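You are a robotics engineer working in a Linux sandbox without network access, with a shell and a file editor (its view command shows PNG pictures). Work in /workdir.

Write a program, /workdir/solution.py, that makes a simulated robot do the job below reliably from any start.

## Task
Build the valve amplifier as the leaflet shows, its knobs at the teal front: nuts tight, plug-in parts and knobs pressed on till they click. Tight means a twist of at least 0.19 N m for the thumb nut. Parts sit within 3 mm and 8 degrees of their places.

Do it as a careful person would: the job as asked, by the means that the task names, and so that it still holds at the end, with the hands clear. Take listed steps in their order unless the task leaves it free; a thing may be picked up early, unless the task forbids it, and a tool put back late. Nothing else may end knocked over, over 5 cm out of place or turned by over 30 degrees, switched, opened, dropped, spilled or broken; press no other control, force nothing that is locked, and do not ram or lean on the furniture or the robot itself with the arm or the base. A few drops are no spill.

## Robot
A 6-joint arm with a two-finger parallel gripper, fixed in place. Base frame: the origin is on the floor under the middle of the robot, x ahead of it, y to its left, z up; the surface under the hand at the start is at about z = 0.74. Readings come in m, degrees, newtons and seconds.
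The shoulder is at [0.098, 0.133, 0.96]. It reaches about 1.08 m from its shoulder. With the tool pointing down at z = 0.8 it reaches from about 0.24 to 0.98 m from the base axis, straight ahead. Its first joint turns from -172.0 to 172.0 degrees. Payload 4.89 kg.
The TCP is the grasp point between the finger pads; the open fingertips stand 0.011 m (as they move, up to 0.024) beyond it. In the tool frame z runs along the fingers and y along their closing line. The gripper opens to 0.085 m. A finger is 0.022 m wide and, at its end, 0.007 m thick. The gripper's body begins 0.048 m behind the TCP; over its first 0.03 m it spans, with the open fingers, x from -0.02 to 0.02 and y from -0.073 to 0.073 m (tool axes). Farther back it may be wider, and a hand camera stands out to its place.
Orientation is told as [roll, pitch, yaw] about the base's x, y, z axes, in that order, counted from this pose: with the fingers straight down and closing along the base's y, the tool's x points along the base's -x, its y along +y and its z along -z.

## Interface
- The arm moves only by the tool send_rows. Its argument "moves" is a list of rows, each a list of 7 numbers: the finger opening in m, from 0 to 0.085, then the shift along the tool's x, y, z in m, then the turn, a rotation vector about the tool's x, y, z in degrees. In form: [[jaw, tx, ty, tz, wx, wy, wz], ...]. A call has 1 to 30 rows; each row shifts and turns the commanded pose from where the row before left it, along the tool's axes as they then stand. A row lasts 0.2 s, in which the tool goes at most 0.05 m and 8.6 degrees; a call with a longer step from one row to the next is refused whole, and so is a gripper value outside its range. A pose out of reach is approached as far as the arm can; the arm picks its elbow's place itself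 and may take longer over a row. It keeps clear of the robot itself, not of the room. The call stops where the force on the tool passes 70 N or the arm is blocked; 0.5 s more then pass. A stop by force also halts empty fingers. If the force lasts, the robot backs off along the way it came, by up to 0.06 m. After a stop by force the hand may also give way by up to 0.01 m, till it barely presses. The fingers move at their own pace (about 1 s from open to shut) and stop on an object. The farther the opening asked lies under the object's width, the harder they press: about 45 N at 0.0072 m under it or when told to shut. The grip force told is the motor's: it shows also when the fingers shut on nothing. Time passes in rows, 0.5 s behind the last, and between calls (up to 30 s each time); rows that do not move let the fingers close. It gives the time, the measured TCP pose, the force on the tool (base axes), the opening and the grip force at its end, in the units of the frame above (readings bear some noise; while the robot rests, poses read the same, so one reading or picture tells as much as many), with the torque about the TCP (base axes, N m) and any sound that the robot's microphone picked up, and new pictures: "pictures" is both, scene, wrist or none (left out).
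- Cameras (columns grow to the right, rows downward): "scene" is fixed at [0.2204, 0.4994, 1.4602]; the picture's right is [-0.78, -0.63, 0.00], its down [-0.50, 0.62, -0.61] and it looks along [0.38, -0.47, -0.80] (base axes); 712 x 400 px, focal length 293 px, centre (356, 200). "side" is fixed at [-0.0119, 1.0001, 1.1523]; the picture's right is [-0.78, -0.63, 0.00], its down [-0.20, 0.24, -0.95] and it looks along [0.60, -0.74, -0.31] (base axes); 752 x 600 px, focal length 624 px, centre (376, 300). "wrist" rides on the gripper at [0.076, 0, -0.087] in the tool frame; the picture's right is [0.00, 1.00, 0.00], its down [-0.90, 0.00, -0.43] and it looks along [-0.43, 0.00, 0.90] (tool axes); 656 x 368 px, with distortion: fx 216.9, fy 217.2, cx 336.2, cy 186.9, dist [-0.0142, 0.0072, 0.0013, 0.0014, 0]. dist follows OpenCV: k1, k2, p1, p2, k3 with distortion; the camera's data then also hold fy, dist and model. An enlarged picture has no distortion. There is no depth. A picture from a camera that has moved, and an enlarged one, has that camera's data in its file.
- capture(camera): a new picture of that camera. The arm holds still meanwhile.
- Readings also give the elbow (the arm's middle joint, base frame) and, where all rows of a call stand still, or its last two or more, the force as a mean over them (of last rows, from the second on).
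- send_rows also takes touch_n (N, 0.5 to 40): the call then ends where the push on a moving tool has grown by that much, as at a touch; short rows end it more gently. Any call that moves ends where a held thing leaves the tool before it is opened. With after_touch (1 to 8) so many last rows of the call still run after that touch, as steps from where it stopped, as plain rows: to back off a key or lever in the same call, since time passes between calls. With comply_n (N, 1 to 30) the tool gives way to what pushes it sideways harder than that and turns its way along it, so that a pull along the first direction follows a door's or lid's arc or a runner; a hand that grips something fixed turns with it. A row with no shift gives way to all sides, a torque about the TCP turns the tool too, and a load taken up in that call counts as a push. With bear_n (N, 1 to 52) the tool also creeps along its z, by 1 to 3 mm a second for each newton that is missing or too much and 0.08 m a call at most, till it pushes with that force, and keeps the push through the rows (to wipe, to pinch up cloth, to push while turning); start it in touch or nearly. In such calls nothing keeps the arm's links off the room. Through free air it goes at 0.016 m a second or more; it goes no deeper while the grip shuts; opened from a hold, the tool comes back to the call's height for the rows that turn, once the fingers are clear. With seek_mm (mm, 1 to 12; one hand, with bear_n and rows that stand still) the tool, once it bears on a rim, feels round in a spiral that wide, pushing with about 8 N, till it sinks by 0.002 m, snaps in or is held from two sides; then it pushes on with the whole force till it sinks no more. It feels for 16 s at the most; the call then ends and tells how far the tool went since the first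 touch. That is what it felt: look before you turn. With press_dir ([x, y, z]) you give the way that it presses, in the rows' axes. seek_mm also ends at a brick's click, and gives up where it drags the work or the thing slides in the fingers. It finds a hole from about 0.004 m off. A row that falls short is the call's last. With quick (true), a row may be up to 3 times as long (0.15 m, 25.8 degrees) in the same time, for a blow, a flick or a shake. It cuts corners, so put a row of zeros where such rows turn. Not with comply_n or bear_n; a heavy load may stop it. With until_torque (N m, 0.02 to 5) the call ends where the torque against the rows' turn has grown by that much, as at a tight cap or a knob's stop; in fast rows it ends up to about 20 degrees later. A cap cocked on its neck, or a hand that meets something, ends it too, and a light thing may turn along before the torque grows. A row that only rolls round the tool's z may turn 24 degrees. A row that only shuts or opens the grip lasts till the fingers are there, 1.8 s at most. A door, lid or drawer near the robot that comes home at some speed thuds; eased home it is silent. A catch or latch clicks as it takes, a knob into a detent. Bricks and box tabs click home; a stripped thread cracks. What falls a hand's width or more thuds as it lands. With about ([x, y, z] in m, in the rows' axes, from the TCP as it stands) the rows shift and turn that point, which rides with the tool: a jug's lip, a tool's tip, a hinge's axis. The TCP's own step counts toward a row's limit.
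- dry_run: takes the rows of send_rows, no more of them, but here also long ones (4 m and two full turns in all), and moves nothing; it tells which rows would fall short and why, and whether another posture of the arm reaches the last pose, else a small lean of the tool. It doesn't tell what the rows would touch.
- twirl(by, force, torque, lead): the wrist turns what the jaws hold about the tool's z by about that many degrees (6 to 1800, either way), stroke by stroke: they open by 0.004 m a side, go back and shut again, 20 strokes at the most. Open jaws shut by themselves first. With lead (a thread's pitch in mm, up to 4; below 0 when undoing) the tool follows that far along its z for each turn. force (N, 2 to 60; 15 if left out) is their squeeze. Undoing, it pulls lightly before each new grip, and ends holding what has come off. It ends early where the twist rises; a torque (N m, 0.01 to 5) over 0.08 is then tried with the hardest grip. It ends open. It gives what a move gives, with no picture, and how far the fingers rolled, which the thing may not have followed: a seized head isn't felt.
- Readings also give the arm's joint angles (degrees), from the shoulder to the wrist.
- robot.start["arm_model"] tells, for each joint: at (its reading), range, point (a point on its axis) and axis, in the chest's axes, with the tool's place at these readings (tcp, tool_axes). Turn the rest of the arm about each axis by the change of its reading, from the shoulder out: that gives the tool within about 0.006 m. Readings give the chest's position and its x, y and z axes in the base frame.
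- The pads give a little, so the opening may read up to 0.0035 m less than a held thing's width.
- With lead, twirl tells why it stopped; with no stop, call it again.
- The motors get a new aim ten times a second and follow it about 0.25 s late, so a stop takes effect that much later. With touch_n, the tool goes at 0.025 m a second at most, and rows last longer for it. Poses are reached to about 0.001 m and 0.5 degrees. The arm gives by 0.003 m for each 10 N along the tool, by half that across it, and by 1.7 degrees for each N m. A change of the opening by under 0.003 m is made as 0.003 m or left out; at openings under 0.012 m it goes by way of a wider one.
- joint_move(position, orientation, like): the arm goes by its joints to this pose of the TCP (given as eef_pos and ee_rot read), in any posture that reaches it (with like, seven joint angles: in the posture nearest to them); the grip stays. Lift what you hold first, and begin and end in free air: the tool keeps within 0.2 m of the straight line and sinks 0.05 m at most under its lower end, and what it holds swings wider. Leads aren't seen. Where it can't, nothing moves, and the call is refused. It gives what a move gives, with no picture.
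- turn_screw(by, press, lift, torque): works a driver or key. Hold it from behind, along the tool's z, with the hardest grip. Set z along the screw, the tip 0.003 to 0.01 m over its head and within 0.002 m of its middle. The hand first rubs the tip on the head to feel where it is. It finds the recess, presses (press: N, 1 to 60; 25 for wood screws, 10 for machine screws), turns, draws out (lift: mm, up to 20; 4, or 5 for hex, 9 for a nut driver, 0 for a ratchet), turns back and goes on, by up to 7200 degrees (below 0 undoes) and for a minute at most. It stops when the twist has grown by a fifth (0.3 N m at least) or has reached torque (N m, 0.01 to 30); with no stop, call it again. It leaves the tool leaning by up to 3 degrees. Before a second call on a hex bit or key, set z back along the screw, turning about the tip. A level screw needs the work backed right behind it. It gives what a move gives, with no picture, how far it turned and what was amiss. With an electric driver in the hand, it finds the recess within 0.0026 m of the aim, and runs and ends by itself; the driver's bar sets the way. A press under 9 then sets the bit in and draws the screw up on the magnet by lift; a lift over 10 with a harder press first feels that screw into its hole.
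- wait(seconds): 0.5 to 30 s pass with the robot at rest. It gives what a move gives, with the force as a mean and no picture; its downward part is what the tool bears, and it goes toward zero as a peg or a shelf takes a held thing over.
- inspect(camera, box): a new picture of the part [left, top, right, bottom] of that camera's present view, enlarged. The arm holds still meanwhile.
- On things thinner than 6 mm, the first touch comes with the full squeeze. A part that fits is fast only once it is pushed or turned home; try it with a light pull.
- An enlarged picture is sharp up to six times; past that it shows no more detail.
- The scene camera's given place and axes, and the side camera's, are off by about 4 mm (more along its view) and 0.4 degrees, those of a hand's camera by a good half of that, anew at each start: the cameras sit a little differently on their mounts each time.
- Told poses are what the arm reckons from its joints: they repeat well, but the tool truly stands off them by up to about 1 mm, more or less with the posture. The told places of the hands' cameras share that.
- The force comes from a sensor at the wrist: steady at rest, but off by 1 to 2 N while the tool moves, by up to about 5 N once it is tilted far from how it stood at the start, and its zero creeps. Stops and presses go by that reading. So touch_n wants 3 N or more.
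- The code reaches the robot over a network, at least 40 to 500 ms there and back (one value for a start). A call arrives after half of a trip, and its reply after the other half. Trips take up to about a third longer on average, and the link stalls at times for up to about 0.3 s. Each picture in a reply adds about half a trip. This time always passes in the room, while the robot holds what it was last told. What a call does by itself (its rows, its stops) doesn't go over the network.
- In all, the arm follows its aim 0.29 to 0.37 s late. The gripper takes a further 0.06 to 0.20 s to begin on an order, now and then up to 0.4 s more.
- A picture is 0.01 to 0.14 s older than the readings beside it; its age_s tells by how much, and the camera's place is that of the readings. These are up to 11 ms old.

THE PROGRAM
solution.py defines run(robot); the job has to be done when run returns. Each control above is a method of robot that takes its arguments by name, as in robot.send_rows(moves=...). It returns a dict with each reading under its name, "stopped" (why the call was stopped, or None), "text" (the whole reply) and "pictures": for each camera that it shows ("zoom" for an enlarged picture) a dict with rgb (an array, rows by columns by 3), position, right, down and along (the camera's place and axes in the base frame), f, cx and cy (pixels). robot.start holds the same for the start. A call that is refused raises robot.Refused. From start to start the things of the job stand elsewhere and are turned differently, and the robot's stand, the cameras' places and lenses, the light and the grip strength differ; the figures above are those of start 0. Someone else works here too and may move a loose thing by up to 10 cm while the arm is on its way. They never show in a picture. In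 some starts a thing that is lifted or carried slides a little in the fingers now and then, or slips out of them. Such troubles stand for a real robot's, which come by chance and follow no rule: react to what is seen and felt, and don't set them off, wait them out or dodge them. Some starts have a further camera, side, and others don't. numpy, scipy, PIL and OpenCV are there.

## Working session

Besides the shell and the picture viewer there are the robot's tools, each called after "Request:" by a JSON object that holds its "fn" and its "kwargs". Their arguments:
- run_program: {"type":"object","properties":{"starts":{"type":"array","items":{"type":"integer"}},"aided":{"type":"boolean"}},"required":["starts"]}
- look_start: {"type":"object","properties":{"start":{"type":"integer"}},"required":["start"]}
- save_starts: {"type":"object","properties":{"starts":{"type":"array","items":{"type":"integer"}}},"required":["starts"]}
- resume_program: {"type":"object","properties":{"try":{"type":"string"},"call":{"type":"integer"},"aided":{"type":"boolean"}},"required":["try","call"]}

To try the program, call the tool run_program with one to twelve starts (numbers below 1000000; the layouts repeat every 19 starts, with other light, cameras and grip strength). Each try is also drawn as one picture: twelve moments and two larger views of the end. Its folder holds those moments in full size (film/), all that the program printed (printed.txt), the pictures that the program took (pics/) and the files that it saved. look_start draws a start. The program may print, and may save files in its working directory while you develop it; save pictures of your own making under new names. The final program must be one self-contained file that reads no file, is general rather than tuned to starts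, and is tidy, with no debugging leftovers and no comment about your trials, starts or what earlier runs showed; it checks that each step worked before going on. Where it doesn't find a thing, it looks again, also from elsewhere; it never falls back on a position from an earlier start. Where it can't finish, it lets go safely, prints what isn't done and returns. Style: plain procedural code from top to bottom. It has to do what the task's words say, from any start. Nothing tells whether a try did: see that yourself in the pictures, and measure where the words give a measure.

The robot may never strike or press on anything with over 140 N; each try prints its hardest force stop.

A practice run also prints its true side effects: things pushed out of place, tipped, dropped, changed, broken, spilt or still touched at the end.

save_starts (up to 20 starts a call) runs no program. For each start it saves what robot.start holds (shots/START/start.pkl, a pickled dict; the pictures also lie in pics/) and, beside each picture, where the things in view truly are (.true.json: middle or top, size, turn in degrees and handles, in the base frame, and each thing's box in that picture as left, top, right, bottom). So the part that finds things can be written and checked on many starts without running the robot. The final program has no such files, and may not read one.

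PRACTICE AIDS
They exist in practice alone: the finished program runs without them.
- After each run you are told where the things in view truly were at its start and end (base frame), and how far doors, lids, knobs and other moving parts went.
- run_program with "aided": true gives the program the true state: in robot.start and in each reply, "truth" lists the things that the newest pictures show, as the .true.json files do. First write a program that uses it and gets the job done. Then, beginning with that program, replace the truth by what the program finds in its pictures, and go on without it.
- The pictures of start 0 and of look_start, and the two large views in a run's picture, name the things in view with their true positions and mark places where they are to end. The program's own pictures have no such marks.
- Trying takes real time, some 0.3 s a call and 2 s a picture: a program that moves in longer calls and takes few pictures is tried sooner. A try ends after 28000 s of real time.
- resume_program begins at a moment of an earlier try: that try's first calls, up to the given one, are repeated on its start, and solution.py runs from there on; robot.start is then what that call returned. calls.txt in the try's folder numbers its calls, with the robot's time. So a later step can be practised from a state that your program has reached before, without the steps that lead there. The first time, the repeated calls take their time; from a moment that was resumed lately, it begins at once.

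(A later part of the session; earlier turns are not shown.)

```bash
cd /workdir; cat dev/p0_debug.py dev/p1_motion.py dev/p2_shapes.py
```

```text
# DEBUG BEGIN
import time
def _f(x):
    if isinstance(x, np.ndarray) and x.shape == (4, 4):
        return '<' + ' '.join(f'{v:.1f}' for v in x[:3, 3] * 1000) + '|' + ' '.join(f'{v:.1f}' for v in turn_of(x)) + '>'
    if isinstance(x, (np.ndarray, list, tuple)):
        return '[' + ' '.join(_f(v) for v in x) + ']'
    if isinstance(x, (float, np.floating)):
        return f'{x:.2f}' if abs(x) > 0.02 or x == 0 else f'{x:.4f}'
    return str(x)
def log(*a):
    with open('log.txt', 'a') as f:
        f.write(f"{S['reply'].get('clock', 0):6.0f} c{S.get('calls', 0)} " + ' '.join(_f(x) for x in a) + '\n')
    if a[0] in ('DONE', 'trouble'):
        import pickle
        pickle.dump({k: S[k] for k in S if k not in ('robot', 'reply', 'lens')}, open(f"S_{S.get('calls', 0)}.pkl", 'wb'))
def snap(name, view, items, others=()):
    S['snaps'] = S.get('snaps', 0) + 1
    im = np.clip(view['rgb'][..., ::-1] * 1.2, 0, 255).astype(np.uint8)
    for shape, T in items:
        p, w = visible_edges(shape, T, view, others)
        if len(p) == 0: continue
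        n, o, s = find_edges(view, apply(T, p), w @ T[:3, :3].T, 1.0)
        for (u, v), oo, ss in zip(project(view, apply(T, p))[0], o, s):
            cv2.circle(im, (int(u * 16), int(v * 16)), 14, (0, 255, 255) if abs(oo) < 1.3 and ss > .5 else (255, 0, 255), -1, cv2.LINE_AA, 4)
    cv2.imwrite(f"d{S['reply'].get('clock', 0):04.0f}_{S['snaps']}_{name}.jpg", im[::-1, ::-1])
def snap_face(face):
    S['snaps'] = S.get('snaps', 0) + 1
    cv2.imwrite(f"d{S['reply'].get('clock', 0):04.0f}_{S['snaps']}_face.jpg", np.clip(face[::-1] ** 2, 0, 255).astype(np.uint8))
class _Count:
    def __init__(self, robot): self._r = robot
    def __getattr__(self, k):
        v = getattr(self._r, k)
        if k in ('start', 'Refused'): return v
        def call(**kw):
            r = v(**kw); S['calls'] = S.get('calls', 0) + 1
            odd = {q: r[q] for q in r if q not in ('eef_pos','ee_rot','contact_force','ft_torque','width','grip_force','joint angles','stopped','text','pictures','elbow','chest position','chest axes','truth','clock','mean force','fingers rolled','strokes') and not q.startswith(('joints allow','stopped in'))}
            if r.get('stopped') and 'changed by as much' not in r['stopped']: odd['stopped'] = r['stopped']
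            if odd and k != 'inspect': log('   !', k, str(odd)[:400])
            return r
        return call
_run = run
def run(robot):
    try:
        _run(_Count(robot))
    finally:
        log('cpu', time.process_time())
# DEBUG END
import functools
import itertools

import cv2
import numpy as np
from scipy import ndimage
from scipy.spatial.transform import Rotation

MM = 0.001
UP = np.array([0.0, 0.0, 1.0])
DOWN = np.diag([-1.0, 1.0, -1.0, 1.0])
OPEN = 0.085

S = {}


class Trouble(Exception):
    """A step did not go as expected and has to start anew."""


# ---------------------------------------------------------------- poses

def pose(position=(0, 0, 0), turn=(0, 0, 0)):
    """A 4x4 pose from a position and a rotation vector in degrees."""
    T = np.eye(4)
    T[:3, :3] = cv2.Rodrigues(np.radians(np.array(turn, float)))[0]
    T[:3, 3] = position
    return T


def turn_of(T):
    return Rotation.from_matrix(T[:3, :3]).as_rotvec(degrees=True)


def inv(T):
    return np.linalg.inv(T)


def apply(T, points):
    return np.asarray(points, float) @ T[:3, :3].T + T[:3, 3]


def at(T, position):
    T = T.copy()
    T[:3, 3] = position
    return T


def raised(T, height):
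    return at(T, T[:3, 3] + height * UP)


def yawed(position, yaw):
    return pose(position, (0, 0, yaw))


def heading(vector):
    return np.degrees(np.arctan2(vector[1], vector[0]))


def wrap(angle):
    return (angle + 180) % 360 - 180


def unit(vector):
    return vector / np.linalg.norm(vector, axis=-1, keepdims=True)


def hand_pose(position, yaw, lean=0.0):
    """Fingers down, the camera looking towards yaw; a lean swings the fingertips that way."""
    return yawed(position, yaw) @ pose(turn=(0, -lean, 0)) @ DOWN


# ---------------------------------------------------------------- the arm

def learn_arm(start):
    model = start['arm_model']
    point = np.array(model['point']) + start['chest position']
    side = np.array(model['axis'][1])
    flat = lambda v: np.linalg.norm(v - (v @ side) * side)
    S['shoulder'] = point[0]
    S['upper'], S['fore'] = flat(point[3] - point[1]), flat(point[4] - point[3])
    S['wrist'] = abs((point[6] - point[5]) @ model['axis'][5])
    S['offset'] = (point[6] - point[0]) @ side
    S['tool_length'] = (np.array(model['tcp']) - model['point'][5]) @ model['axis'][6]
    S['limits'] = np.array(model['range'])[[0, 1, 3, 4, 5, 6]]
    tool = np.eye(4)
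    tool[:3, :3] = Rotation.from_matrix(np.array(start['chest axes']).T @ np.array(model['tool_axes']).T).as_matrix()
    tool[:3, 3] = start['eef_pos']
    S['mount'] = inv(tool) @ told_camera(start['pictures']['wrist'])
    S['aim'], S['lens'] = tool, start['pictures']['wrist']


def solve_arm(T):
    """Joint angles for a tool pose and the points that the forearm and wrist pass through, or None."""
    z = T[:3, 2]
    centre = T[:3, 3] - S['tool_length'] * z - S['shoulder']
    radius = np.hypot(*centre[:2])
    if radius < S['offset'] + 0.1:
        return None
    q1 = np.arctan2(centre[1], centre[0]) - np.arcsin(S['offset'] / radius)
    out, side = np.array([np.cos(q1), np.sin(q1), 0]), np.array([-np.sin(q1), np.cos(q1), 0])
    link = unit(np.cross(z, side))
    wrist = centre - S['wrist'] * link
    a, b, u, v = S['upper'], S['fore'], wrist @ out, wrist[2]
    bend = (u * u + v * v - a * a - b * b) / (2 * a * b)
    if not -0.85 < bend < 0.975:
        return None
    q3 = np.arccos(bend)
    q2 = np.arctan2(u, v) - np.arctan2(b * np.sin(q3), a + b * bend)
    q = np.degrees([q1, q2, q3, q2 + q3 + np.arctan2(link[2], link @ out), np.arccos(side @ z),
                    np.arctan2(link @ T[:3, 1], -link @ T[:3, 0])])
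    if np.any(q < S['limits'][:, 0] + 4) or np.any(q > S['limits'][:, 1] - 4) or abs(q[4] - 90) > 62:
        return None
    elbow, end = a * (np.sin(q2) * out + np.cos(q2) * UP), u * out + v * UP
    chain = [end + k * (elbow - end) for k in (0.45, 0.3, 0.15, 0)] + [(end + wrist) / 2, wrist, centre, centre + 0.07 * z]
    return q, np.array(chain) + S['shoulder']


def note(reply):
    """Keep the newest readings."""
    if 'eef_pos' in reply:
        S['reply'] = reply
        S['tool'] = np.eye(4)
        S['tool'][:3, :3] = Rotation.from_euler('xyz', reply['ee_rot'], degrees=True).as_matrix() @ DOWN[:3, :3]
        S['tool'][:3, 3] = reply['eef_pos']
        S['clicked'] = S.get('clicked') or any(word in str(reply.get('heard')) for word in ('snap', 'click'))
    return reply


def send(poses, jaw=None, **options):
    """Drive through the poses, one row for each, and keep track of the commanded pose."""
    S['jaw'] = S['jaw'] if jaw is None else float(np.clip(jaw, 0, OPEN))
    way = [S['aim']] + poses
    steps = [inv(A) @ B for A, B in zip(way, poses)]
    rows = [[S['jaw'], *np.round(step[:3, 3], 6).tolist(), *np.round(turn_of(step), 4).tolist()] for step in steps]
    for first in range(0, len(rows), 30):
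        reply = note(S['robot'].send_rows(moves=rows[first:first + 30], **options))
        if reply['stopped']:
            break
    aim = way[-1]
    if reply['stopped'] or 'bear_n' in options:
        along = unit(way[-1][:3, 3] - way[0][:3, 3] + 1e-9 * aim[:3, 2])
        aim = at(aim, aim[:3, 3] + along * (along @ (S['tool'] - aim)[:3, 3]))
    miss = inv(aim) @ S['tool']
    if 'seek_mm' in options or np.linalg.norm(miss[:3, 3]) > 1.3 * MM or np.linalg.norm(turn_of(miss)) > 0.8:
        S['aim'] = S['tool']
    else:
        S['aim'] = aim @ pose(0.25 * miss[:3, 3], 0.25 * turn_of(miss))
    return reply


def between(A, B, step=0.04, turn=7.5):
    """Poses on the straight way from A to B."""
    rotation = turn_of(inv(A) @ B)
    shift = B[:3, 3] - A[:3, 3]
    n = int(max(1, np.ceil(np.linalg.norm(shift) / step), np.ceil(np.linalg.norm(rotation) / turn)))
    return [at(A @ pose(turn=rotation * k / n), A[:3, 3] + shift * k / n) for k in range(1, n + 1)]


def sweep(A, B, step=0.045):
    """Poses on an arc about the robot from A to B, turning the way that the wrist allows, or None."""
    ends = solve_arm(A), solve_arm(B)
    if ends[1] is None:
        return None
    a, b = A[:3, 3] - S['shoulder'], B[:3, 3] - S['shoulder']
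    swing = wrap(heading(b) - heading(a))
    change = B[:3, :3] @ A[:3, :3].T
    spin = np.degrees(np.arctan2(change[1, 0] - change[0, 1], change[0, 0] + change[1, 1]))
    if ends[0] is not None:
        spin += 360 * np.round(((ends[1][0] - ends[0][0]) @ [1, 0, 0, 0, 0, -1] - spin) / 360)
    rest = turn_of(inv(A) @ yawed((0, 0, 0), -spin) @ B)
    ra, rb = np.hypot(*a[:2]), np.hypot(*b[:2])
    length = np.linalg.norm([max(ra, rb) * np.radians(swing), rb - ra, b[2] - a[2]])
    n = int(max(1, np.ceil(length / step), np.ceil((abs(spin) + np.linalg.norm(rest)) / 8.3)))
    poses = []
    for t in np.arange(1, n + 1) / n:
        angle, radius = np.radians(heading(a) + t * swing), ra + t * (rb - ra)
        place = S['shoulder'] + [radius * np.cos(angle), radius * np.sin(angle), a[2] + t * (b[2] - a[2])]
        poses.append(at(yawed((0, 0, 0), t * spin) @ A @ pose(turn=t * rest), place))
    return poses


# ---------------------------------------------------------------- cameras

def told_camera(picture):
    T = np.eye(4)
    T[:3, :3] = Rotation.from_matrix(np.array([picture['right'], picture['down'], picture['along']]).T).as_matrix()
    T[:3, 3] = picture['position']
    return T


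# ---------------------------------------------------------------- shapes
# A shape is an array of upright prisms: round or not, x, y, bottom, top, half width, half depth.
# A prism without height is an outline drawn on a face.

def box(x, y, bottom, top, width, depth):
    return [0, x * MM, y * MM, bottom * MM, top * MM, width * MM / 2, depth * MM / 2]


def rod(x, y, bottom, top, diameter):
    return [1] + box(x, y, bottom, top, diameter, diameter)[1:]


def edges(shape, spacing, eye=None):
    """Points on the edges of a shape and their directions; a rod's sides are its contours from the eye."""
    points, ways = [], []
    for is_round, x, y, bottom, top, a, b in shape:
        if is_round:
            n = max(12, int(2 * np.pi * a / spacing))
            angle = np.arange(n) * 2 * np.pi / n
            rim, way = a * np.c_[np.cos(angle), np.sin(angle)], np.c_[-np.sin(angle), np.cos(angle)]
            if eye is None:
                posts = rim[::max(1, n // 8)]
            else:
                angle = np.arctan2(eye[1] - y, eye[0] - x) + np.arccos(min(1, a / np.hypot(eye[0] - x, eye[1] - y))) * np.array([-1, 1])
                posts = a * np.c_[np.cos(angle), np.sin(angle)]
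        else:
            posts = np.array([[-a, -b], [a, -b], [a, b], [-a, b]])
            sides = np.roll(posts, -1, 0) - posts
            counts = np.maximum(2, (np.abs(sides).max(1) / spacing).astype(int))
            rim = np.vstack([p + np.outer((np.arange(n) + 0.5) / n, s) for p, s, n in zip(posts, sides, counts)])
            way = np.repeat(unit(sides), counts, 0)
        for z in {bottom, top}:
            points.append(np.c_[rim + (x, y), np.full(len(rim), z)])
            ways.append(np.c_[way, np.zeros(len(rim))])
        levels = np.linspace(bottom, top, int((top - bottom) / spacing) + 2)
        levels = levels if eye is None else levels[1:-1]
        points.append(np.c_[np.tile(posts + (x, y), (len(levels), 1)), np.repeat(levels, len(posts))])
        ways.append(np.tile(UP, (len(levels) * len(posts), 1)))
    return np.vstack(points), np.vstack(ways)


def distance(shape, points):
    """How far each point is outside the shape."""
    is_round, x, y, bottom, top, a, b = shape.T[:, :, None]
    u, v = np.abs(points[:, 0] - x), np.abs(points[:, 1] - y)
    u, v = np.where(is_round, np.hypot(u, v), u) - a, np.where(is_round, -1, v - b)
    w = np.maximum(bottom - points[:, 2], points[:, 2] - top)
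    outside = np.sqrt(np.maximum(u, 0) ** 2 + np.maximum(v, 0) ** 2 + np.maximum(w, 0) ** 2)
    return (outside + np.minimum(np.maximum(np.maximum(u, v), w), 0)).min(0)


def hidden(shape, points, eye, margin=-0.2 * MM):
    """Which points the shape, grown by the margin, hides from the eye."""
    is_round, x, y, bottom, top, a, b = shape[shape[:, 4] - shape[:, 3] > -2 * margin].T[:, :, None]
    ray = eye - points + 1e-9
    u, v = points[:, 0] - x, points[:, 1] - y
    enter, leave = 0.0, 1.0
    for low, high, k in ((-a - u, a - u, 0), (-b - v, b - v, 1), (bottom - points[:, 2], top - points[:, 2], 2)):
        one, other = (low - margin) / ray[:, k], (high + margin) / ray[:, k]
        enter, leave = np.maximum(enter, np.minimum(one, other)), np.minimum(leave, np.maximum(one, other))
    t = np.clip(-(u * ray[:, 0] + v * ray[:, 1]) / (ray[:, 0] ** 2 + ray[:, 1] ** 2), enter, leave)
    through = np.hypot(u + t * ray[:, 0], v + t * ray[:, 1]) < a + margin
    return ((enter < leave) & (through | (is_round == 0))).any(0)


def fingertip(opening):
    """How far the fingertips stand beyond the grasp point."""
    return np.sqrt(0.0575 ** 2 - (opening / 2 - 0.0055) ** 2) - 0.033


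def hand_shape(opening):
    """The gripper in the tool frame, pads first."""
    tip, gap = fingertip(opening) / MM, opening / MM / 2
    fingers = [box(0, side * (gap + thick / 2), tip - start, tip - end, wide, thick)
               for wide, thick, start, end in ((22, 7, 38, 0), (15, 14, 38, 6), (22, 21, 38, 26), (28, 34, 58, 38))
               for side in (-1, 1)]
    return np.array(fingers + [box(0, 0, -60, -47, 36, 2 * min(gap + 46, 76)), box(0, 0, -95, -60, 40, 2 * min(gap + 56, 74)),
                               rod(0, 0, -175, -100, 84), box(-43, 0, -119, -81, 25, 35), box(81, 0, -115, -81, 35, 32),
                               box(50, 0, -126, -100, 30, 14)])
```

```bash
cd /workdir; cat dev/p3_fit.py dev/p4_parts.py
```

```text
# ---------------------------------------------------------------- fitting shapes to pictures

def camera_of(view):
    return view['told'] @ S['twist'] if view['on_hand'] else view['told']


def project(view, points):
    """Pixels and depths of points in the base frame."""
    local = apply(inv(camera_of(view)), points)
    depth = np.maximum(local[..., 2:], 1e-3)
    return local[..., :2] / depth * view['f'] + view['centre'], depth[..., 0]


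def locate(view, pixels, height):
    """The points at this height that the pixels show."""
    camera = camera_of(view)
    flat = (np.asarray(pixels, float) - view['centre']) / view['f']
    ray = np.concatenate([flat, np.ones_like(flat[..., :1])], -1) @ camera[:3, :3].T
    return camera[:3, 3] + ray * (height - camera[2, 3]) / np.minimum(ray[..., 2:], -1e-3)


def sample(image, pixels):
    pixels = np.asarray(pixels, np.float32)
    grid = pixels if pixels.ndim == 3 else pixels[None]
    return cv2.remap(image, grid, None, cv2.INTER_LINEAR, borderMode=cv2.BORDER_REPLICATE).reshape(pixels.shape[:-1] + image.shape[2:])


def in_sight(view, points, others=(), border=3):
    """Which points are inside the picture and hidden neither by the hand nor by the other things."""
    pixels, depth = project(view, points)
    seen = (depth > 0.02) & np.all((pixels > border) & (pixels < np.array(view['rgb'].shape[1::-1]) - 1 - border), 1)
    eye = camera_of(view)[:3, 3]
    for shape, T in [(hand_shape(view['opening'])[:10], view['tool']), *others]:
        seen[seen] = ~hidden(shape, apply(inv(T), points[seen]), apply(inv(T), eye), 0.6 * MM)
    return seen


def visible_edges(shape, T, view, others=(), pixels_apart=5):
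    eye = apply(inv(T), camera_of(view)[:3, 3])
    points, ways = edges(shape, pixels_apart * np.linalg.norm(eye) / view['f'], eye)
    keep = ~hidden(shape, points, eye) & in_sight(view, apply(T, points), others)
    return points[keep], ways[keep]


def find_edges(view, points, ways, reach):
    """For each edge point the nearest clear edge of the picture: its normal, offset and strength."""
    pixels = project(view, points)[0]
    along = unit(project(view, points + 1e-4 * ways)[0] - pixels + 1e-9)
    normal = along[:, ::-1] * (1, -1)
    steps = np.arange(-np.ceil(2 * reach) - 2, np.ceil(2 * reach) + 2.1, 0.5)
    line = pixels[:, None] + steps[:, None] * normal[:, None]
    profile = sum(sample(view['smooth'], line + k * along[:, None]) for k in (-2, 0, 2)) / 3
    slope = np.linalg.norm(profile[:, 2:] - profile[:, :-2], axis=2)
    before, here, after = slope[:, :-2], slope[:, 1:-1], slope[:, 2:]
    strength = np.where((here >= before) & (here > after), here ** 2 / (here ** 2 + (2.5 * view['grain']) ** 2), 0)
    offset = steps[2:-2] + 0.25 * (before - after) / np.minimum(before - 2 * here + after, -1e-6)
    best = (np.arange(len(points)), (strength * here ** 0.25 * np.exp(-0.5 * (steps[2:-2] / reach) ** 2)).argmax(1))
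    return normal, np.where(strength[best] > 0, offset[best], 99), strength[best]


def fit(shape, T, views, slack, reach=3 * MM, others=(), pivot=None, calibrate=False):
    """Move a shape till its edges lie on those of the pictures. Gives the pose and the share of edges found.

    slack tells how far it may go along (mm) and about (degrees) the axes of the pivot, which else is level and
    lies in its middle. With calibrate, the hand camera's place on its mount is corrected too.
    """
    pivot = inv(T) @ (pose(apply(T, outline(shape.tobytes())[1])) if pivot is None else pivot)
    prior = np.diag((np.r_[slack, np.zeros(6)] + 1e-4) ** -2.0)
    if calibrate:
        prior[6:, 6:] = S['certainty']
    scale = np.tile(np.repeat([MM, np.pi / 180], 3), 2)
    moved, score = np.zeros(12), 0.0
    for shrink in (1, 1, 0.7, 0.5, 0.35, 0.25, 0.15, 0.1, 0, 0, 0):
        if shrink in (1, 0.25):
            seen = [visible_edges(shape, T, view, others) for view in views]
        lhs, rhs, found = prior.copy(), -prior @ moved, []
        for view, (points, ways) in zip(views, seen):
            if len(points) < 8:
                continue
            local_from_shape = inv(camera_of(view)) @ T
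            local = apply(local_from_shape, points)
            width = max(1.0, shrink * reach * view['f'] / np.median(local[:, 2]))
            normal, offset, strength = find_edges(view, apply(T, points), ways @ T[:3, :3].T, width)
            push = np.c_[normal, -(normal * local[:, :2]).sum(1) / local[:, 2]] * view['f'] / local[:, 2:]
            own = push @ (local_from_shape @ pivot)[:3, :3]
            jacobian = np.c_[own, np.cross(apply(inv(pivot), points), own), -push, -np.cross(local, push)] * scale
            weight = strength * np.maximum(0, 1 - (offset / (2 * width)) ** 2) ** 2 / (4 * width ** 2)
            lhs += jacobian.T @ (jacobian * weight[:, None])
            rhs += jacobian.T @ (weight * offset)
            found.append(strength * (np.abs(offset) < 1.3))
        if not found:
            return T, 0.0
        step = np.linalg.solve(lhs, rhs)
        moved += step
        T = T @ pivot @ pose(step[:3] * MM, step[3:6]) @ inv(pivot)
        if calibrate:
            S['twist'] = S['twist'] @ pose(step[6:9] * MM, step[9:])
        score = np.concatenate(found).mean()
    if calibrate:
        S['certainty'] = np.linalg.inv(np.linalg.inv(lhs)[6:, 6:])
    return T, score


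def make_view(picture, on_hand):
    """A picture without distortion, with what fitting needs."""
    rgb = picture['rgb']
    if 'dist' in picture:
        lens = lambda fy: np.array([[picture['f'], 0, picture['cx']], [0, fy, picture['cy']], [0, 0, 1]])
        rgb = cv2.undistort(rgb, lens(picture['fy']), np.array(picture['dist']), None, lens(picture['f']))
    smooth = cv2.GaussianBlur(np.sqrt(rgb.astype(np.float32) + 10), (0, 0), 0.8)
    told = told_camera(picture)
    return {'rgb': rgb, 'smooth': smooth, 'grain': np.median(np.linalg.norm(np.diff(smooth, axis=1), axis=2)) + 0.02,
            'f': picture['f'], 'centre': np.array([picture['cx'], picture['cy']]), 'told': told, 'on_hand': on_hand,
            'tool': told @ inv(S['mount']) if on_hand else S['tool'], 'opening': S['reply']['width']}


# ---------------------------------------------------------------- the kit (mm; the front is towards -y)

STUDS = [(-81, -48), (81, -48), (-81, 48), (81, 48)]
SHAFTS = [(-36, -39), (0, -39), (36, -39)]
SOCKETS = [(-25, -1), (25, -1)]
CANS = [(-50, 33), (50, 33)]
FRAMES = {'transformer': (0, 37, 42, 30), 'relay': (-65, -9, 20, 27), 'regulator': (65, -9, 16, 30)}

SHAPE = {kind: np.array(prisms) for kind, prisms in {
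    'chassis': [box(0, 0, 0, 16.2, 188.3, 122.5), box(0, -63.2, 1.5, 10.5, 190, 3.2)]
               + [rod(x, y, *size) for x, y in STUDS for size in ((16.2, 22.5, 10), (22.5, 69.7, 5.7), (71, 71, 4))],
    'board': [box(0, 0, -1.7, -0.3, 179.6, 115.6)]
             + [rod(x, y, 0, 0, 8.2) for x, y in STUDS]
             + [rod(x, y, *size) for x, y in CANS for size in ((0, 5, 27.6), (5, 5, 22.8))]
             + [box(x, y, low, 5, w + rim, d + rim) for x, y, w, d in FRAMES.values() for low, rim in ((0, 5.6), (5, 0.8))]
             + [rod(x, y, *size) for x, y in SOCKETS for size in ((0, 21, 26.8), (21, 21, 23))]
             + [box(x, y, 0, 9.5, 16, 16) for x, y in SHAFTS]
             + [rod(x, y, *size) for x, y in SHAFTS for size in ((9.5, 48.3, 6), (49.5, 49.5, 4.2))],
    'plate': [box(0, 0, -3, -0.25, 189.65, 123.8), box(0, 31.6, 0, 18, 55, 15.4), box(0, -59, 0, 0, 186, 3.2)]
             + [rod(x, y, 0, 0, size) for places, size in ((STUDS, 7.4), (SHAFTS, 9), (SOCKETS, 26)) for x, y in places],
    'capacitor': [rod(0, 0, 0, 28.1, 21.7), rod(0, 0, 18.5, 21.5, 21.95)],
    'transformer': [box(0, 0, 0.8, 27.7, 41.1, 29.1), box(0, -0.2, 28.5, 28.5, 34, 22)],
    'regulator': [box(0, 0, 0.1, 8.9, 15.4, 29.5), box(0, 0, 9, 29, 15.4, 28.1)],
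    'relay': [box(0, 0, 0.3, 25.7, 19.4, 26.6)],
    'sleeve': [rod(0, 0, 0.4, 34, 15), rod(0, 0, 34, 34, 6.8)],
    'nut': [rod(0, 0, 4.2, 13.6, 24.4), rod(0, 0, 13.6, 13.6, 6.8)],
    'knob': [rod(0, 0, 1.2, 15.4, 21), rod(0, 0, 16.6, 16.6, 18.6)],
    'valve': [rod(0, 0, 17, 54, 22), rod(0, 0, 44, 48, 19)],
    'holder': [box(0, 0, 0.6, 21.5, 89.6, 35.6), rod(-27, 0, 21.5, 21.5, 23.3), rod(27, 0, 21.5, 21.5, 23.3)]
              + [rod(x, 0, *size) for x in (-27, 27) for size in ((22, 59, 22), (49, 53, 19))],
    'leaflet': [box(0, 153.5, -2, 0, 429, 307)],
    'hem': [box(0, 0, 0, 12, 424, 10)],
    'rest': [box(0, 0, -17, -3, 170, 106)],
}.items()}
SOLID = {kind: shape[shape[:, 4] > shape[:, 3]] for kind, shape in SHAPE.items()}
SOLID.update({kind: np.array([prism]) for kind, prism in {
    'capacitor': rod(0, 0, 0, 28.5, 22), 'transformer': box(0, 0, 0, 28, 42, 30), 'regulator': box(0, 0, 0, 29, 16, 30),
    'relay': box(0, 0, 0, 26, 20, 27), 'sleeve': rod(0, 0, 0, 34, 15), 'nut': rod(0, 0, 0, 13.6, 24.4),
    'knob': rod(0, 0, 0, 16.5, 21), 'valve': rod(0, 0, 0, 68, 22), 'holder': box(0, 0, 0, 21.5, 90, 36)}.items()})

COUNT = {'chassis': 1, 'board': 1, 'plate': 1, 'holder': 1, 'capacitor': 2, 'transformer': 1, 'regulator': 1, 'relay': 1,
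         'sleeve': 4, 'nut': 4, 'knob': 3, 'valve': 2}
BIG = ('chassis', 'board', 'plate')
UPRIGHT, ON_SIDE, ON_END, UPSIDE_DOWN = (0, 0, 0), (0, 90, 0), (90, 0, 0), (180, 0, 0)
# The ways in which a part may rest, the likeliest first.
ATTITUDES = {kind: [UPRIGHT] for kind in COUNT} | {
    'capacitor': [ON_SIDE, UPRIGHT], 'transformer': [UPRIGHT, ON_SIDE, ON_END], 'regulator': [ON_SIDE, UPRIGHT, ON_END],
    'relay': [ON_SIDE, UPRIGHT], 'sleeve': [UPRIGHT, ON_SIDE], 'nut': [UPRIGHT, UPSIDE_DOWN, ON_SIDE],
    'knob': [UPRIGHT, UPSIDE_DOWN, ON_SIDE], 'valve': [ON_SIDE, UPRIGHT]}
ROUND = ('capacitor', 'sleeve', 'nut', 'knob', 'valve')

# Where a part is held: x, y and height of the fingertips, and its widths along x and y there.
GRIP = {
    'board': [(x, y, tip, 26.8, 26.8) for x, y in SOCKETS for tip in (7, 12)] + [(*SHAFTS[k], 27, 6, 6) for k in (0, 2)],
    'plate': [(0, 32, 3, 56, 16)],
    'capacitor': [(0, 0, 12, 22, 22)], 'transformer': [(0, 0, 11, 42, 30)], 'regulator': [(0, 0, 15, 16, 28.5)],
    'relay': [(0, 0, 13, 20, 27)], 'sleeve': [(0, 0, 17, 15, 15)], 'nut': [(0, 0, 3.5, 24.4, 24.4)],
    'knob': [(0, 0, 4, 21, 21)], 'valve': [(0, 0, 40, 22, 22)],
}

# The leaflet's steps: each part and its seat on the chassis.
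STEPS = ([('board', 0, 0, 25)] + [('capacitor', x, y, 25) for x, y in CANS]
         + [(kind, *FRAMES[kind][:2], 25) for kind in ('transformer', 'regulator', 'relay')]
         + [('sleeve', x, y, 25) for x, y in STUDS] + [('plate', 0, 0, 62)] + [('nut', x, y, 61) for x, y in STUDS]
         + [('valve', x, y, 25) for x, y in SOCKETS] + [('knob', x, y, 63) for x, y in SHAFTS])
CLICKING = ('capacitor', 'transformer', 'regulator', 'relay', 'valve', 'knob')
# How high above its seat a part is brought, and below what height it has surely entered.
FITS = {'board': (62, 2.5), 'capacitor': (40, 4.3), 'transformer': (40, 4), 'regulator': (40, 4), 'relay': (40, 4),
        'sleeve': (60, 3), 'plate': (30, 2.5), 'nut': (25, 11), 'valve': (52, 8), 'knob': (30, 7)}
NUT_TORQUE = 0.26
```

```bash
cd /workdir; cat dev/p5_plan.py
```

```text
# ---------------------------------------------------------------- keeping clear

@functools.lru_cache(500)
def outline(key):
    """Points on the edges of a shape, the middle of these and their greatest distance from it."""
    points = edges(np.frombuffer(key).reshape(-1, 7), 4 * MM)[0]
    middle = (points.min(0) + points.max(0)) / 2
    return points, middle, np.linalg.norm(points - middle, axis=1).max()


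def gap(shape, T, others):
    """The least distance from a shape to the others, up to 30 mm."""
    points, middle, radius = outline(shape.tobytes())
    least, back = 30 * MM, inv(T)
    for other, U in others:
        theirs, centre, size = outline(other.tobytes())
        relative = back @ U
        if distance(shape, apply(relative, [centre]))[0] < size + least:
            mine = apply(inv(relative), points)
            mine = mine[np.linalg.norm(mine - centre, axis=1) < size + least]
            least = min(least, distance(shape, apply(relative, theirs)).min(), distance(other, mine).min(initial=1))
    return least


def lowest(shape, T):
    """How high the lowest point of a shape is above the table."""
    return apply(T, outline(shape.tobytes())[0])[:, 2].min() - S['table']


def standing(*left_out):
    """All that stands on the table."""
    return [(SOLID[t['kind']], t['T']) for t in S['things'] if all(t is not o for o in left_out)] + S['clutter']


def arm_room(T, others):
    """The room round the forearm and wrist; below zero where the pose can't be taken."""
    arm = solve_arm(T)
    if arm is None:
        return -1.0
    return min([(arm[1][:, 2] - S['table']).min()] + [distance(shape, apply(inv(U), arm[1])).min() for shape, U in others]) - 0.085


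def room(T, opening, others):
    """The room round the hand and arm in a pose."""
    links = arm_room(T, others)
    if links < 0:
        return links
    hand = hand_shape(round(opening, 4))
    return min(links, lowest(hand[2:], T) - 2 * MM, gap(hand[:6], T, others), gap(hand[6:], T, others) - 4 * MM)


def moving_bodies():
    """The hand and what it holds, in the tool frame."""
    if S['held'] is None:
        return [(hand_shape(OPEN), np.eye(4))]
    return [(hand_shape(round(S['width'], 3)), np.eye(4)), (SOLID[S['held']['kind']], S['grip'])]


def route(A, B):
    """Poses that rise from A, swing over everything and come down to B, or None."""
    bodies, others = moving_bodies(), standing(S['held'])
    near = np.linalg.norm((A - B)[:2, 3]) < 0.02 and np.linalg.norm(turn_of(inv(A) @ B)) < 10
    for height in (0.0, 0.05, 0.07, 0.1, 0.14, 0.2, 0.3)[0 if near else 1 if S['held'] else 3:]:
        ends = [raised(T, max(0, height - min(lowest(shape, T @ G) for shape, G in bodies))) for T in (A, B)]
        way = sweep(*ends)
        if way is None or any(arm_room(P, others) < -0.01 for P in way):
            continue
        checked = [P for one, other in zip([ends[0]] + way, way) for P in between(one, other, 0.02, 10)]
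        if all(min(gap(shape, P @ G, others), lowest(shape, P @ G)) > (0.003 if near else 0.015) for P in checked for shape, G in bodies):
            return between(A, ends[0]) + way + between(ends[1], B)
    return None


def move(poses, jaw=None, **options):
    """Drive through the poses; it is trouble if the part in the hand is lost or something is in the way."""
    reply = send(poses, jaw, **options)
    if S['held'] is not None and reply['width'] < max(S['width'] - 5 * MM, S['width'] / 3):
        thing, S['held'] = S['held'], None
        thing['T'] = S['tool'] @ S['grip']
        forget(thing)
        raise Trouble(f"the {thing['kind']} slipped out of the fingers")
    if reply['stopped'] and not options:
        raise Trouble('the move was stopped: ' + reply['stopped'])
    return reply


def travel(goal, jaw=None):
    """Go to a pose over the top of things, if need be by way of a pose nearer to the robot."""
    way = route(S['aim'], goal)
    if way is None:
        outward = heading(S['aim'][:3, 3] + goal[:3, 3] - 2 * S['shoulder'])
        via = hand_pose(apply(yawed((*S['shoulder'][:2], S['table']), outward), (0.55, 0, 0.25)), outward)
        legs = route(S['aim'], via), route(via, goal)
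        if None in legs:
            raise Trouble('there is no free way')
        way = legs[0] + legs[1]
    return move(way, jaw)


def forget(thing):
    """The thing is no longer where it was thought to be."""
    S['things'] = [other for other in S['things'] if other is not thing]
    S['lost'][thing['kind']] = middle_of(thing['kind'], thing['T'])


# ---------------------------------------------------------------- looking

def look(point, size):
    """An enlarged wrist picture of what lies within size of a point."""
    lens = S['lens']
    local = apply(inv(S['tool'] @ S['mount'] @ S['twist']), point)
    middle = local[:2] / local[2] * lens['f'] + (lens['cx'], lens['cy'])
    frame = np.array(lens['rgb'].shape[1::-1])
    half = np.minimum(max(45, size * lens['f'] / local[2]), frame / 2)
    middle = np.clip(middle, half, frame - half)
    reply = S['robot'].inspect(camera='wrist', box=[int(v) for v in (*(middle - half), *(middle + half))])
    S['looks'] += 1
    change = inv(S['tool'] @ S['mount']) @ told_camera(reply['pictures']['zoom'])
    S['mount'] = S['mount'] @ pose(change[:3, 3] / S['looks'], turn_of(change) / S['looks'])
    return make_view(reply['pictures']['zoom'], True)


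def look_at(thing, margin=15 * MM):
    points, middle, radius = outline(SOLID[thing['kind']].tobytes())
    return look(apply(thing['T'], middle), radius + margin)


def viewpoint(point, yaw, lean, height, slant=20):
    """The hand's pose that puts the camera this high above a point, which then lies slant degrees off the tool's z."""
    T = hand_pose((0, 0, 0), yaw, lean)
    ray = T[:3, :3] @ (-np.sin(np.radians(slant)), 0, np.cos(np.radians(slant)))
    return at(T, point + ray * height / ray[2] - (T @ S['mount'])[:3, 3])


def go_to_see(point, poses, others):
    """Go to the first of the poses that can be taken and from which the point is in sight."""
    for T in poses:
        eye = (T @ S['mount'])[:3, 3]
        blocked = any(hidden(shape, apply(inv(U), point[None]), apply(inv(U), eye))[0] for shape, U in others)
        if not blocked and room(T, OPEN, standing()) > 8 * MM and (way := route(S['aim'], T)):
            return move(way, OPEN)
    return None


def views_of(thing, turns, height, margin=15 * MM):
    """Pictures of a thing with the hand turned in these ways, as far as the arm can get there."""
    point, views = middle_of(thing['kind'], thing['T']), []
    outward = heading(point - S['shoulder'])
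    for turn, lean in turns:
        poses = [viewpoint(point, outward + turn, lean, height), viewpoint(point, outward + turn / 2, 15, height + 0.04),
                 viewpoint(point, outward + turn / 6, 30, height), viewpoint(point, outward + turn / 10, 45, height)]
        if go_to_see(point, poses, [] if thing['seat'] is not None else standing(thing)):
            views.append(look_at(thing, margin))
    if not views:
        raise Trouble(f"no view of the {thing['kind']} is within reach")
    return views


# ---------------------------------------------------------------- choosing grasps

LEAST_ROOM = 1.5 * MM
SPARE = 10 * MM


def upright(T):
    return T[2, 2] > 0.9


def squared_up(T):
    """The turn that lays a part on the face on which it lies most nearly."""
    axis = np.abs(T[2, :3]).argmax()
    return {0: (0, -90 * np.sign(T[2, 0]), 0), 1: (90 * np.sign(T[2, 1]), 0, 0), 2: UPRIGHT if T[2, 2] > 0 else UPSIDE_DOWN}[axis]


def grasps(kind, T, leans):
    """Ways to hold a part as it lies: the hand's pose in the part's frame and the width."""
    for x, y, tip, *widths in GRIP[kind]:
        top = SOLID[kind][:, 4].max()
        if upright(T):
            angles = range(0, 360, 15 if kind in ROUND else 10 if kind == 'board' else 90)
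            ways = [(yawed((0, 0, 0), a)[:3, 0], widths[a // 90 % 2]) for a in angles]
            up, point = UP, np.array([x, y, tip + 7]) * MM
        else:
            up, point = np.round(pose(turn=squared_up(T))[2, :3]), np.array([0, 0, top / 2])
            sizes = (*np.multiply(widths, MM), top)
            ways = [(sign * np.eye(3)[k], sizes[k] / MM) for k in range(3) for sign in (-1, 1) if up[k] == 0]
        for (closing, width), lean in itertools.product(ways, leans):
            G = np.eye(4)
            G[:3, :3] = np.array([np.cross(up, closing), closing, -up]).T
            G = at(G, point) @ pose(turn=(0, lean, 0)) @ pose((0, 0, 7 * MM - fingertip(width * MM)))
            yield G, width * MM


def clear_of_floor(kind, G, width, *attitudes):
    """Shift a grasp so that the pads stay above what the part rests on, in each attitude."""
    pads = apply(G, outline(hand_shape(round(width, 4))[:2].tobytes())[0])
    solid = outline(SOLID[kind].tobytes())[0]
    for T in attitudes:
        up = np.round(pose(turn=squared_up(T))[2, :3])
        floor = 0 if up[2] == 1 else (solid @ up).min()
        G = at(G, G[:3, 3] + up * max(0, floor + 2.5 * MM - (pads @ up).min()))
    return G


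def roomy_grasps(thing, T, goal, leans):
    """The grasps with room for the hand, for a part that lies at T and is to end the same way up as the goal."""
    kind, others = thing['kind'], standing(thing)
    for G, width in grasps(kind, T, leans):
        G = clear_of_floor(kind, G, width, T, goal)
        if abs((goal @ G)[2, 1]) < 0.2 and (goal @ G)[2, 2] < -0.5 and solve_arm(raised(T @ G, 0.1)):
            own = gap(hand_shape(round(width + SPARE, 4)), T @ G, [(SOLID[kind], T)]) if kind in BIG else 1
            if own > LEAST_ROOM and (free := min(room(T @ G, width + SPARE, others), 2 * own)) > LEAST_ROOM:
                yield G, width, free


def turning(T):
    """How far the wrist is turned from its middle in a pose, from 0 to 1."""
    return abs(wrap(heading(T[:3, 1]) - 90 - heading(T[:3, 3] - S['shoulder']))) / 180


def plan(thing, goals, leans):
    """The best grasp that takes a part to one of the goals, which come with a cost each: grasp, width and goal."""
    T, others, options = thing['T'], standing(thing), []
    for G, width, free in roomy_grasps(thing, T, goals[0][0], leans) if goals else []:
        effort = 12 * MM / free + 20 * width + 200 * (T @ G)[2, 3] + S['doubt'] * S['dice'].random() + 0.2 * turning(T @ G)
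        options += [(cost + effort + 8 * (2 + (T @ G)[2, 2] + (goal @ G)[2, 2]) + 0.2 * turning(goal @ G), G, width, goal)
                    for goal, cost in goals]
    best, rooms = (np.inf,), {}
    for cost, G, width, goal in sorted(options, key=lambda option: option[0]):
        if cost + 0.4 > best[0]:
            break
        key = np.round(goal @ G + 1e-6, 3).tobytes(), width
        if key not in rooms:
            rooms[key] = room(goal @ G, width + 4 * MM, others) if solve_arm(raised(goal @ G, 0.09)) else -1
        if rooms[key] > LEAST_ROOM and cost + 12 * MM / rooms[key] < best[0]:
            best = cost + 12 * MM / rooms[key], G, width, goal
    return best[1:] or None


def free_poses(thing, turn, near, step=20):
    """Poses on the bare table, well within reach, in which a thing can rest turned so; each with a cost."""
    kind, others = thing['kind'], standing(thing)
    corner, bare = S['bare']
    need = 0.07 if kind in BIG else 0.04
    spots = np.argwhere(bare[::8, ::8] > need) * 8 * CELL + corner
    spots = np.c_[spots, np.full(len(spots), S['table'])]
    clear = np.min([distance(shape, apply(inv(U), spots + 0.01 * UP)) for shape, U in others], 0)
    radius = np.linalg.norm((spots - S['shoulder'])[:, :2], axis=1)
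    costs = 4 * np.linalg.norm(spots - near, axis=1) + 0.04 / np.clip(clear - need + 0.02, 0.01, 0.08) + 3 * np.abs(radius - 0.6)
    rest, rim = resting(kind, turn), outline(SOLID[kind][:1].tobytes())[0]
    goals, taken = [], []
    for k in np.argsort(costs):
        if clear[k] > need and 0.36 < radius[k] < 0.86 and all(np.linalg.norm(spots[k] - spot) > 0.06 for spot in taken):
            poses = [yawed(spots[k], yaw) @ rest for yaw in range(0, 360, step)]
            if kind in BIG:
                on_table = lambda T: ndimage.map_coordinates(bare, ((apply(T, rim)[:, :2] - corner) / CELL).T, order=0).min() > 0
                poses = [T for T in poses if on_table(T) and gap(SOLID[kind], T, others) > 8 * MM]
            cost = costs[k] + S['doubt'] * S['dice'].random()
            goals += [(T, cost) for T in poses]
            taken += [spots[k]] if poses else []
        if len(taken) == 12:
            break
    return goals


def next_move(thing, seat):
    """Grasp, width, goal and whether that is the seat; if not, it is a pose on the table that brings the part nearer to it."""
    kind, T = thing['kind'], thing['T']
    slight, tipping = (-15, 15, -23, 23, -30, 30), (-55, -45, -35, 35, 45, 55)
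    any_lean = (0, *slight, -37, 37, -45, 45)
    on_table = lambda turn, step=20: free_poses(thing, turn, (T[:3, 3] + seat[:3, 3]) / 2, step)
    if upright(T):
        turns = range(0, 360, 15) if kind in ROUND else (0, 180) if kind == 'regulator' else (0,)
        seats = [(seat @ yawed((0, 0, 0), turn), 0) for turn in turns]
        direct = plan(thing, seats, (0, *slight) if kind in BIG else (0,))
        aside = None if direct else plan(thing, on_table(UPRIGHT), any_lean)
        direct = direct or (None if aside else plan(thing, seats, any_lean))
    elif squared_up(T) == UPSIDE_DOWN:
        direct, aside = None, (plan(thing, on_table(ON_SIDE), tipping) or plan(thing, on_table(ON_END), tipping)
                               or plan(thing, on_table(UPSIDE_DOWN), any_lean))
    else:
        direct, aside = None, plan(thing, on_table(UPRIGHT), tipping)
        if not aside:
            inward = [(goal, cost) for goal, cost in on_table(squared_up(T), 30) if goal[:3, 2] @ unit(S['shoulder'] - goal[:3, 3]) > 0]
            aside = plan(thing, [(goal, cost) for goal, cost in inward if any(
                free > 6 * MM for _, _, free in roomy_grasps(thing, goal, seat, (-45, 45)))], any_lean)
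    if not (direct or aside):
        raise Trouble(f'the {kind} cannot be gripped where it lies')
    return *(direct or aside), bool(direct)
```

```bash
cd /workdir; cat dev/p6_find.py
```

```text
# ---------------------------------------------------------------- colours

# Ranges of hue (degrees), saturation and brightness (the table's is 1).
COLOURS = {
    'table': (192, 218, 0.22, 0.5, 0.35, 9), 'tape': (42, 70, 0.13, 0.4, 0.9, 9), 'green': (85, 165, 0.1, 1, 0.1, 9),
    'teal': (160, 188, 0.4, 1, 0.15, 9), 'navy': (208, 240, 0.5, 1, 0.15, 9), 'yellow': (38, 65, 0.4, 1, 0.2, 9),
    'orange': (10, 35, 0.5, 1, 0.3, 9), 'wood': (22, 42, 0.25, 0.6, 0.4, 9), 'red': (330, 370, 0.4, 1, 0.1, 9),
    'dark': (0, 360, 0, 1, 0, 0.42), 'grey': (0, 360, 0, 0.2, 0.2, 9), 'bright': (0, 360, 0, 1, 1.15, 9),
}
PAINT = {
    'chassis': 'grey', 'board': 'green', 'plate': 'dark', 'holder': 'wood grey', 'capacitor': 'yellow dark',
    'transformer': 'navy grey', 'regulator': 'red dark', 'relay': 'orange', 'sleeve': 'grey dark',
    'nut': 'yellow bright dark', 'knob': 'grey dark', 'valve': 'grey dark', 'hem': 'grey tape',
}
# A colour that the part must show, and where: this tells its ends or its front and back apart.
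MARKS = {kind: (colour, np.array(prisms)) for kind, (colour, prisms) in {
    'chassis': ('teal', [box(0, -63.4, 10.6, 10.6, 180, 0.4), box(0, -64.8, 4, 8, 180, 0.4)]),
    'board': ('navy', [box(x, y, 9.6, 9.6, 12, 12) for x, y in SHAFTS]),
    'plate': ('teal', [box(0, -59, 0, 0, 180, 0.5)]),
    'holder': ('wood', [box(0, 0, 21.6, 21.6, 20, 26)]),
    'capacitor': ('dark', [rod(0, 0, 20, 20, 22.2)]),
    'transformer': ('grey', [box(0, 0, 28.5, 28.5, 30, 19)]),
    'regulator': ('red', [box(0, 0, 22, 26, 15.6, 28.3)]),
}.items()}


def table_colour(rgb):
    """The median of a picture's table-blue pixels, or None if it shows few."""
    red, green, blue = rgb[::3, ::3].reshape(-1, 3).T + 3.0
    table = (blue > 1.28 * red) & (blue < 2.3 * red) & (blue > 1.04 * green) & (green > 1.12 * red)
    return np.median(np.c_[red, green, blue][table], 0) if table.mean() > 0.04 else None


def coloured(view, names):
    """Which pixels have one of the named colours. The table serves as the colour chart."""
    if 'hsv' not in view:
        table = table_colour(view['rgb'])
        S['tint'] = S['tint'] if table is None else table
        view['hsv'] = cv2.cvtColor(np.float32((view['smooth'] ** 2 - 7) * (0.638, 0.844, 1) / S['tint']), cv2.COLOR_RGB2HSV)
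    hue, saturation, value = np.moveaxis(view['hsv'], 2, 0)
    for name in set(names.split()) - set(view):
        h0, h1, s0, s1, v0, v1 = COLOURS[name]
        view[name] = ((hue - h0) % 360 <= h1 - h0) & (saturation >= s0) & (saturation <= s1) & (value >= v0) & (value < v1)
    return np.float32(np.any([view[name] for name in names.split()], 0))


def share_of(names, points, views, others=()):
    """The share of the points that show these colours, where they are in sight."""
    shown = []
    for view in views:
        seen = points[in_sight(view, points, others)]
        shown += list(sample(coloured(view, names), project(view, seen)[0])) if len(seen) else []
    return np.sum(shown) / (len(shown) + 5)


def mark_seen(kind, T, views):
    """How much of a part's mark shows where this pose puts it."""
    colour, prisms = MARKS[kind]
    return share_of(colour, apply(T, edges(prisms, MM)[0]), views, [(SHAPE[kind] - np.array([0, 0, 0, -1, 1, 1, 1]) * 0.8 * MM, T)])


# ---------------------------------------------------------------- finding things

CELL = 2 * MM


def unhidden(view, others):
    """Which pixels show neither the hand nor one of the others."""
    rows, columns = view['rgb'].shape[:2]
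    if 'open' not in view:
        pixels = np.mgrid[4:columns - 3:8, 4:rows - 3:8].T
        free = in_sight(view, locate(view, pixels, S['table']).reshape(-1, 3), border=0).reshape(pixels.shape[:2])
        view['open'] = cv2.resize(cv2.erode(np.float32(free), None), (columns, rows), interpolation=cv2.INTER_NEAREST)
    mask = view['open'].copy()
    for shape, T in others:
        pixels, depth = project(view, apply(T, outline(shape.tobytes())[0]))
        if (depth > 0.03).any():
            hull = cv2.convexHull(np.int32(pixels[depth > 0.03]))
            cv2.polylines(cv2.fillConvexPoly(mask, hull, 0), [hull], True, 0, 7)
    return mask


def from_above(views, names, corner, cells, height, others=()):
    """Maps of a level plane: the share of the views that show these colours there, and how many see it."""
    total, count = np.zeros((2, cells, cells), np.float32)
    plane = np.array([[0, CELL, corner[0]], [CELL, 0, corner[1]], [0, 0, height], [0, 0, 1]])
    for view in views:
        mask = unhidden(view, others)
        lens = np.array([[view['f'], 0, view['centre'][0]], [0, view['f'], view['centre'][1]], [0, 0, 1]])
        warp = lambda image: cv2.warpPerspective(image, lens @ (inv(camera_of(view)) @ plane)[:3], (cells, cells),
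                                                 flags=cv2.WARP_INVERSE_MAP | cv2.INTER_LINEAR)
        total += warp(coloured(view, names) * mask)
        count += warp(mask)
    return total / np.maximum(count, 0.5), count


def resting(kind, turn):
    """A part's pose when it rests on the origin, turned so."""
    T = pose(turn=turn)
    points = apply(T, outline(SOLID[kind].tobytes())[0])
    return at(T, -np.r_[(points.min(0) + points.max(0))[:2] / 2, points[:, 2].min()])


def candidates(kind, turn, views, centre, half, floor, most):
    """Poses in which a part's colours and outline match the views, each with a score."""
    rest = resting(kind, turn)
    body = SOLID[kind][:1]
    top = apply(rest, outline(body.tobytes())[0])[:, 2].max()
    level = top / 2 + 2 * MM if kind in ROUND and not abs(rest[2, 2]) > 0.9 else top - 0.5 * MM
    corner, cells = np.asarray(centre[:2]) - half, int(2 * half / CELL)
    own, count = from_above(views, PAINT[kind], corner, cells, floor + level)
    bare = from_above(views, 'table' if kind == 'hem' else 'table tape', corner, cells, floor + level)[0]
    reach = int(outline(body.tobytes())[2] / CELL) + 6
    grid = np.mgrid[-reach:reach + 1, -reach:reach + 1].reshape(2, -1).T * CELL
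    yaws = [0] if kind in ROUND and abs(rest[2, 2]) > 0.9 else range(0, 180, 5 if reach > 25 else 15)
    scores = []
    for yaw in yaws:
        points = apply(inv(yawed((0, 0, 0), yaw) @ rest), np.c_[grid, np.full(len(grid), level)])
        outside = distance(body, points).reshape(2 * reach + 1, -1)
        mean = lambda image, mask: cv2.filter2D(image, -1, np.float32(mask / mask.sum()), borderType=cv2.BORDER_CONSTANT)
        inner, ring = outside < 0, (outside > 2 * MM) & (outside < 8 * MM)
        scores.append(mean(own, inner) + mean(0.5 * (bare - own), ring) - 0.5)
    best = np.max(scores, 0)
    peaks = np.argwhere((best == ndimage.maximum_filter(best, 9)) & (best > 0.2))
    peaks = sorted(peaks, key=lambda p: -best[tuple(p)])[:most]
    return [(best[i, j], yawed((*(corner + CELL * np.array([i, j])), floor), yaws[np.argmax([s[i, j] for s in scores])]) @ rest)
            for i, j in peaks]


def middle_of(kind, T):
    return apply(T, outline(SOLID[kind].tobytes())[1])


def flips(kind, T):
    """The poses that have the same outline."""
    middle = pose(outline(SOLID[kind].tobytes())[1] * (0, 0, 1))
    turns = [(0, 0, 180)] if kind in ('chassis', 'board', 'plate') else [(180, 0, 0)] if kind in MARKS and kind != 'holder' else []
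    return [T] + [T @ middle @ pose(turn=turn) @ inv(middle) for turn in turns]


def settle(kind, T, views, reach=4 * MM, others=(), either_way=True):
    """Fit a resting part to the views. Gives the pose and a score."""
    level = kind not in ('board', 'plate') and lowest(SOLID[kind], T) < 2 * MM and np.abs(T[2, :3]).max() > 0.9995
    slack = (reach / MM, reach / MM, 0, 0, 0, 8) if level else (reach / MM, reach / MM, 4, 3, 3, 5)
    results = []
    for start in flips(kind, T) if either_way else [T]:
        fitted, score = fit(SHAPE[kind], start, views, slack, reach, others)
        results.append((score + (0.4 * mark_seen(kind, fitted, views) if kind in MARKS else 0), fitted, score))
    return max(results, key=lambda result: result[0])[1:]


def showing(views, point, most=3):
    """The views that show a point best."""
    good = [view for view in views if in_sight(view, point[None], border=20)[0]]
    return sorted(good, key=lambda view: np.linalg.norm(camera_of(view)[:3, 3] - point) / view['f'])[:most]


def overlaps(kind, T, others):
    points = np.vstack([middle_of(kind, T), (apply(T, outline(SOLID[kind][:1].tobytes())[0][::7]) + middle_of(kind, T)) / 2])
    return any(distance(shape, apply(inv(U), points)).min() < 0 for shape, U in others)


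def missing(kind):
    return COUNT[kind] - sum(thing['kind'] == kind for thing in S['things'])


def likely_poses(kind, turns, views, centre, half, floor, others):
    """Where the views may show a part of this kind: merits and poses."""
    found = []
    for turn in turns:
        for match, T in candidates(kind, turn, views, centre, half, S['table'] + floor, COUNT[kind] + 6):
            near = showing(views, middle_of(kind, T))
            if near and not overlaps(kind, T, others):
                T, score = settle(kind, T, near, 6 * MM if kind in BIG else 4 * MM)
                found.append((score + 0.6 * match - 0.3 * np.linalg.norm((T[:3, 3] - centre)[:2]), kind, T))
    return sorted(found, key=lambda item: -item[0])


def search(kinds, views, centre, half, attitudes=3, floor=0.0):
    """Look in the views for the missing parts of these kinds and add the likeliest to the things."""
    bodies = lambda: [(SOLID[thing['kind']], thing['T']) for thing in S['things']]
    found = [item for kind in filter(missing, kinds) for item in likely_poses(
        kind, ATTITUDES[kind][:attitudes], views, centre, half, floor + (12 * MM if kind in ('board', 'plate') else 0), bodies())]
    for merit, kind, T in sorted(found, key=lambda item: -item[0]):
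        if missing(kind) > 0 and merit > 0.75 and not overlaps(kind, T, bodies()):
            S['things'].append({'kind': kind, 'T': T, 'seat': None, 'known': False})
            log('found', kind, merit, T)
            if kind == 'holder':
                find_valves(T, views)


def find_valves(holder, views):
    places = [holder @ pose((x * MM, 0, 5 * MM)) for x in (-27, 27)]
    scores = [fit(SHAPE['valve'], T, showing(views, T[:3, 3]), (1, 1, 0, 0, 0, 0), 2 * MM)[1] for T in places]
    for k in np.argsort(scores)[::-1][:missing('valve')]:
        S['things'].append({'kind': 'valve', 'T': places[k], 'seat': None, 'known': True})


def find_leaflet(views, centre):
    """The leaflet as an obstacle. It leans away from the parts and is found by its lower edge."""
    fits = []
    sheet = np.c_[np.mgrid[-0.2:0.2:0.02, 0.01:0.2:0.02].reshape(2, -1).T, np.zeros(200)]
    for match, T in candidates('hem', UPRIGHT, views, centre, 0.6, S['table'], 30):
        T = yawed(T[:3, 3], heading(T[:3, 0]) + (180 if apply(inv(T), centre)[1] > 0 else 0)) @ pose((0, -9 * MM, 0), (60, 0, 0))
        paper, table, ink = (share_of(names, apply(T, sheet), views) for names in ('grey tape', 'table', 'green'))
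        if paper - 3 * table > 0.3 and ink > 0.02:
            T, score = fit(SHAPE['leaflet'], T, showing(views, T[:3, 3], 4), (15, 15, 0, 0, 0, 2), 12 * MM)
            fits.append((match + score + paper - 3 * table - 2 * np.linalg.norm(T[:3, 3] - centre), T))
    return [(SOLID['leaflet'], T) for _, T in sorted(fits, key=lambda item: -item[0])[:1]]


def map_table(views, centre, half=0.6):
    """Note where the table is bare, and what else than the kit stands on it."""
    corner, cells = centre[:2] - half, int(2 * half / CELL)
    bare = from_above(views, 'table', corner, cells, S['table'])[0] > 0.3
    S['bare'] = corner, ndimage.distance_transform_edt(bare) * CELL
    share, count = from_above(views, 'table tape', corner, cells, S['table'] + 8 * MM, standing())
    blobs, number = ndimage.label(ndimage.binary_opening((share < 0.2) & (count > 0.5), iterations=2))
    for label, (rows, columns) in enumerate(ndimage.find_objects(blobs), 1):
        blob = blobs[rows, columns] == label
        if 120 * MM ** 2 < blob.sum() * CELL ** 2 < 0.012:
            height = 20 if ndimage.distance_transform_edt(np.pad(blob, 1)).max() * CELL < 14 * MM else 70
            strips = [box(2 * row + 2, run.start + run.stop - 1, 0, height, 6, 2 * (run.stop - run.start))
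                      for row in range(0, len(blob), 3) for run, in ndimage.find_objects(ndimage.label(blob[row:row + 3].any(0))[0])]
            S['clutter'].append((np.array(strips), pose((*(corner + CELL * np.array([rows.start, columns.start])), S['table']))))
```

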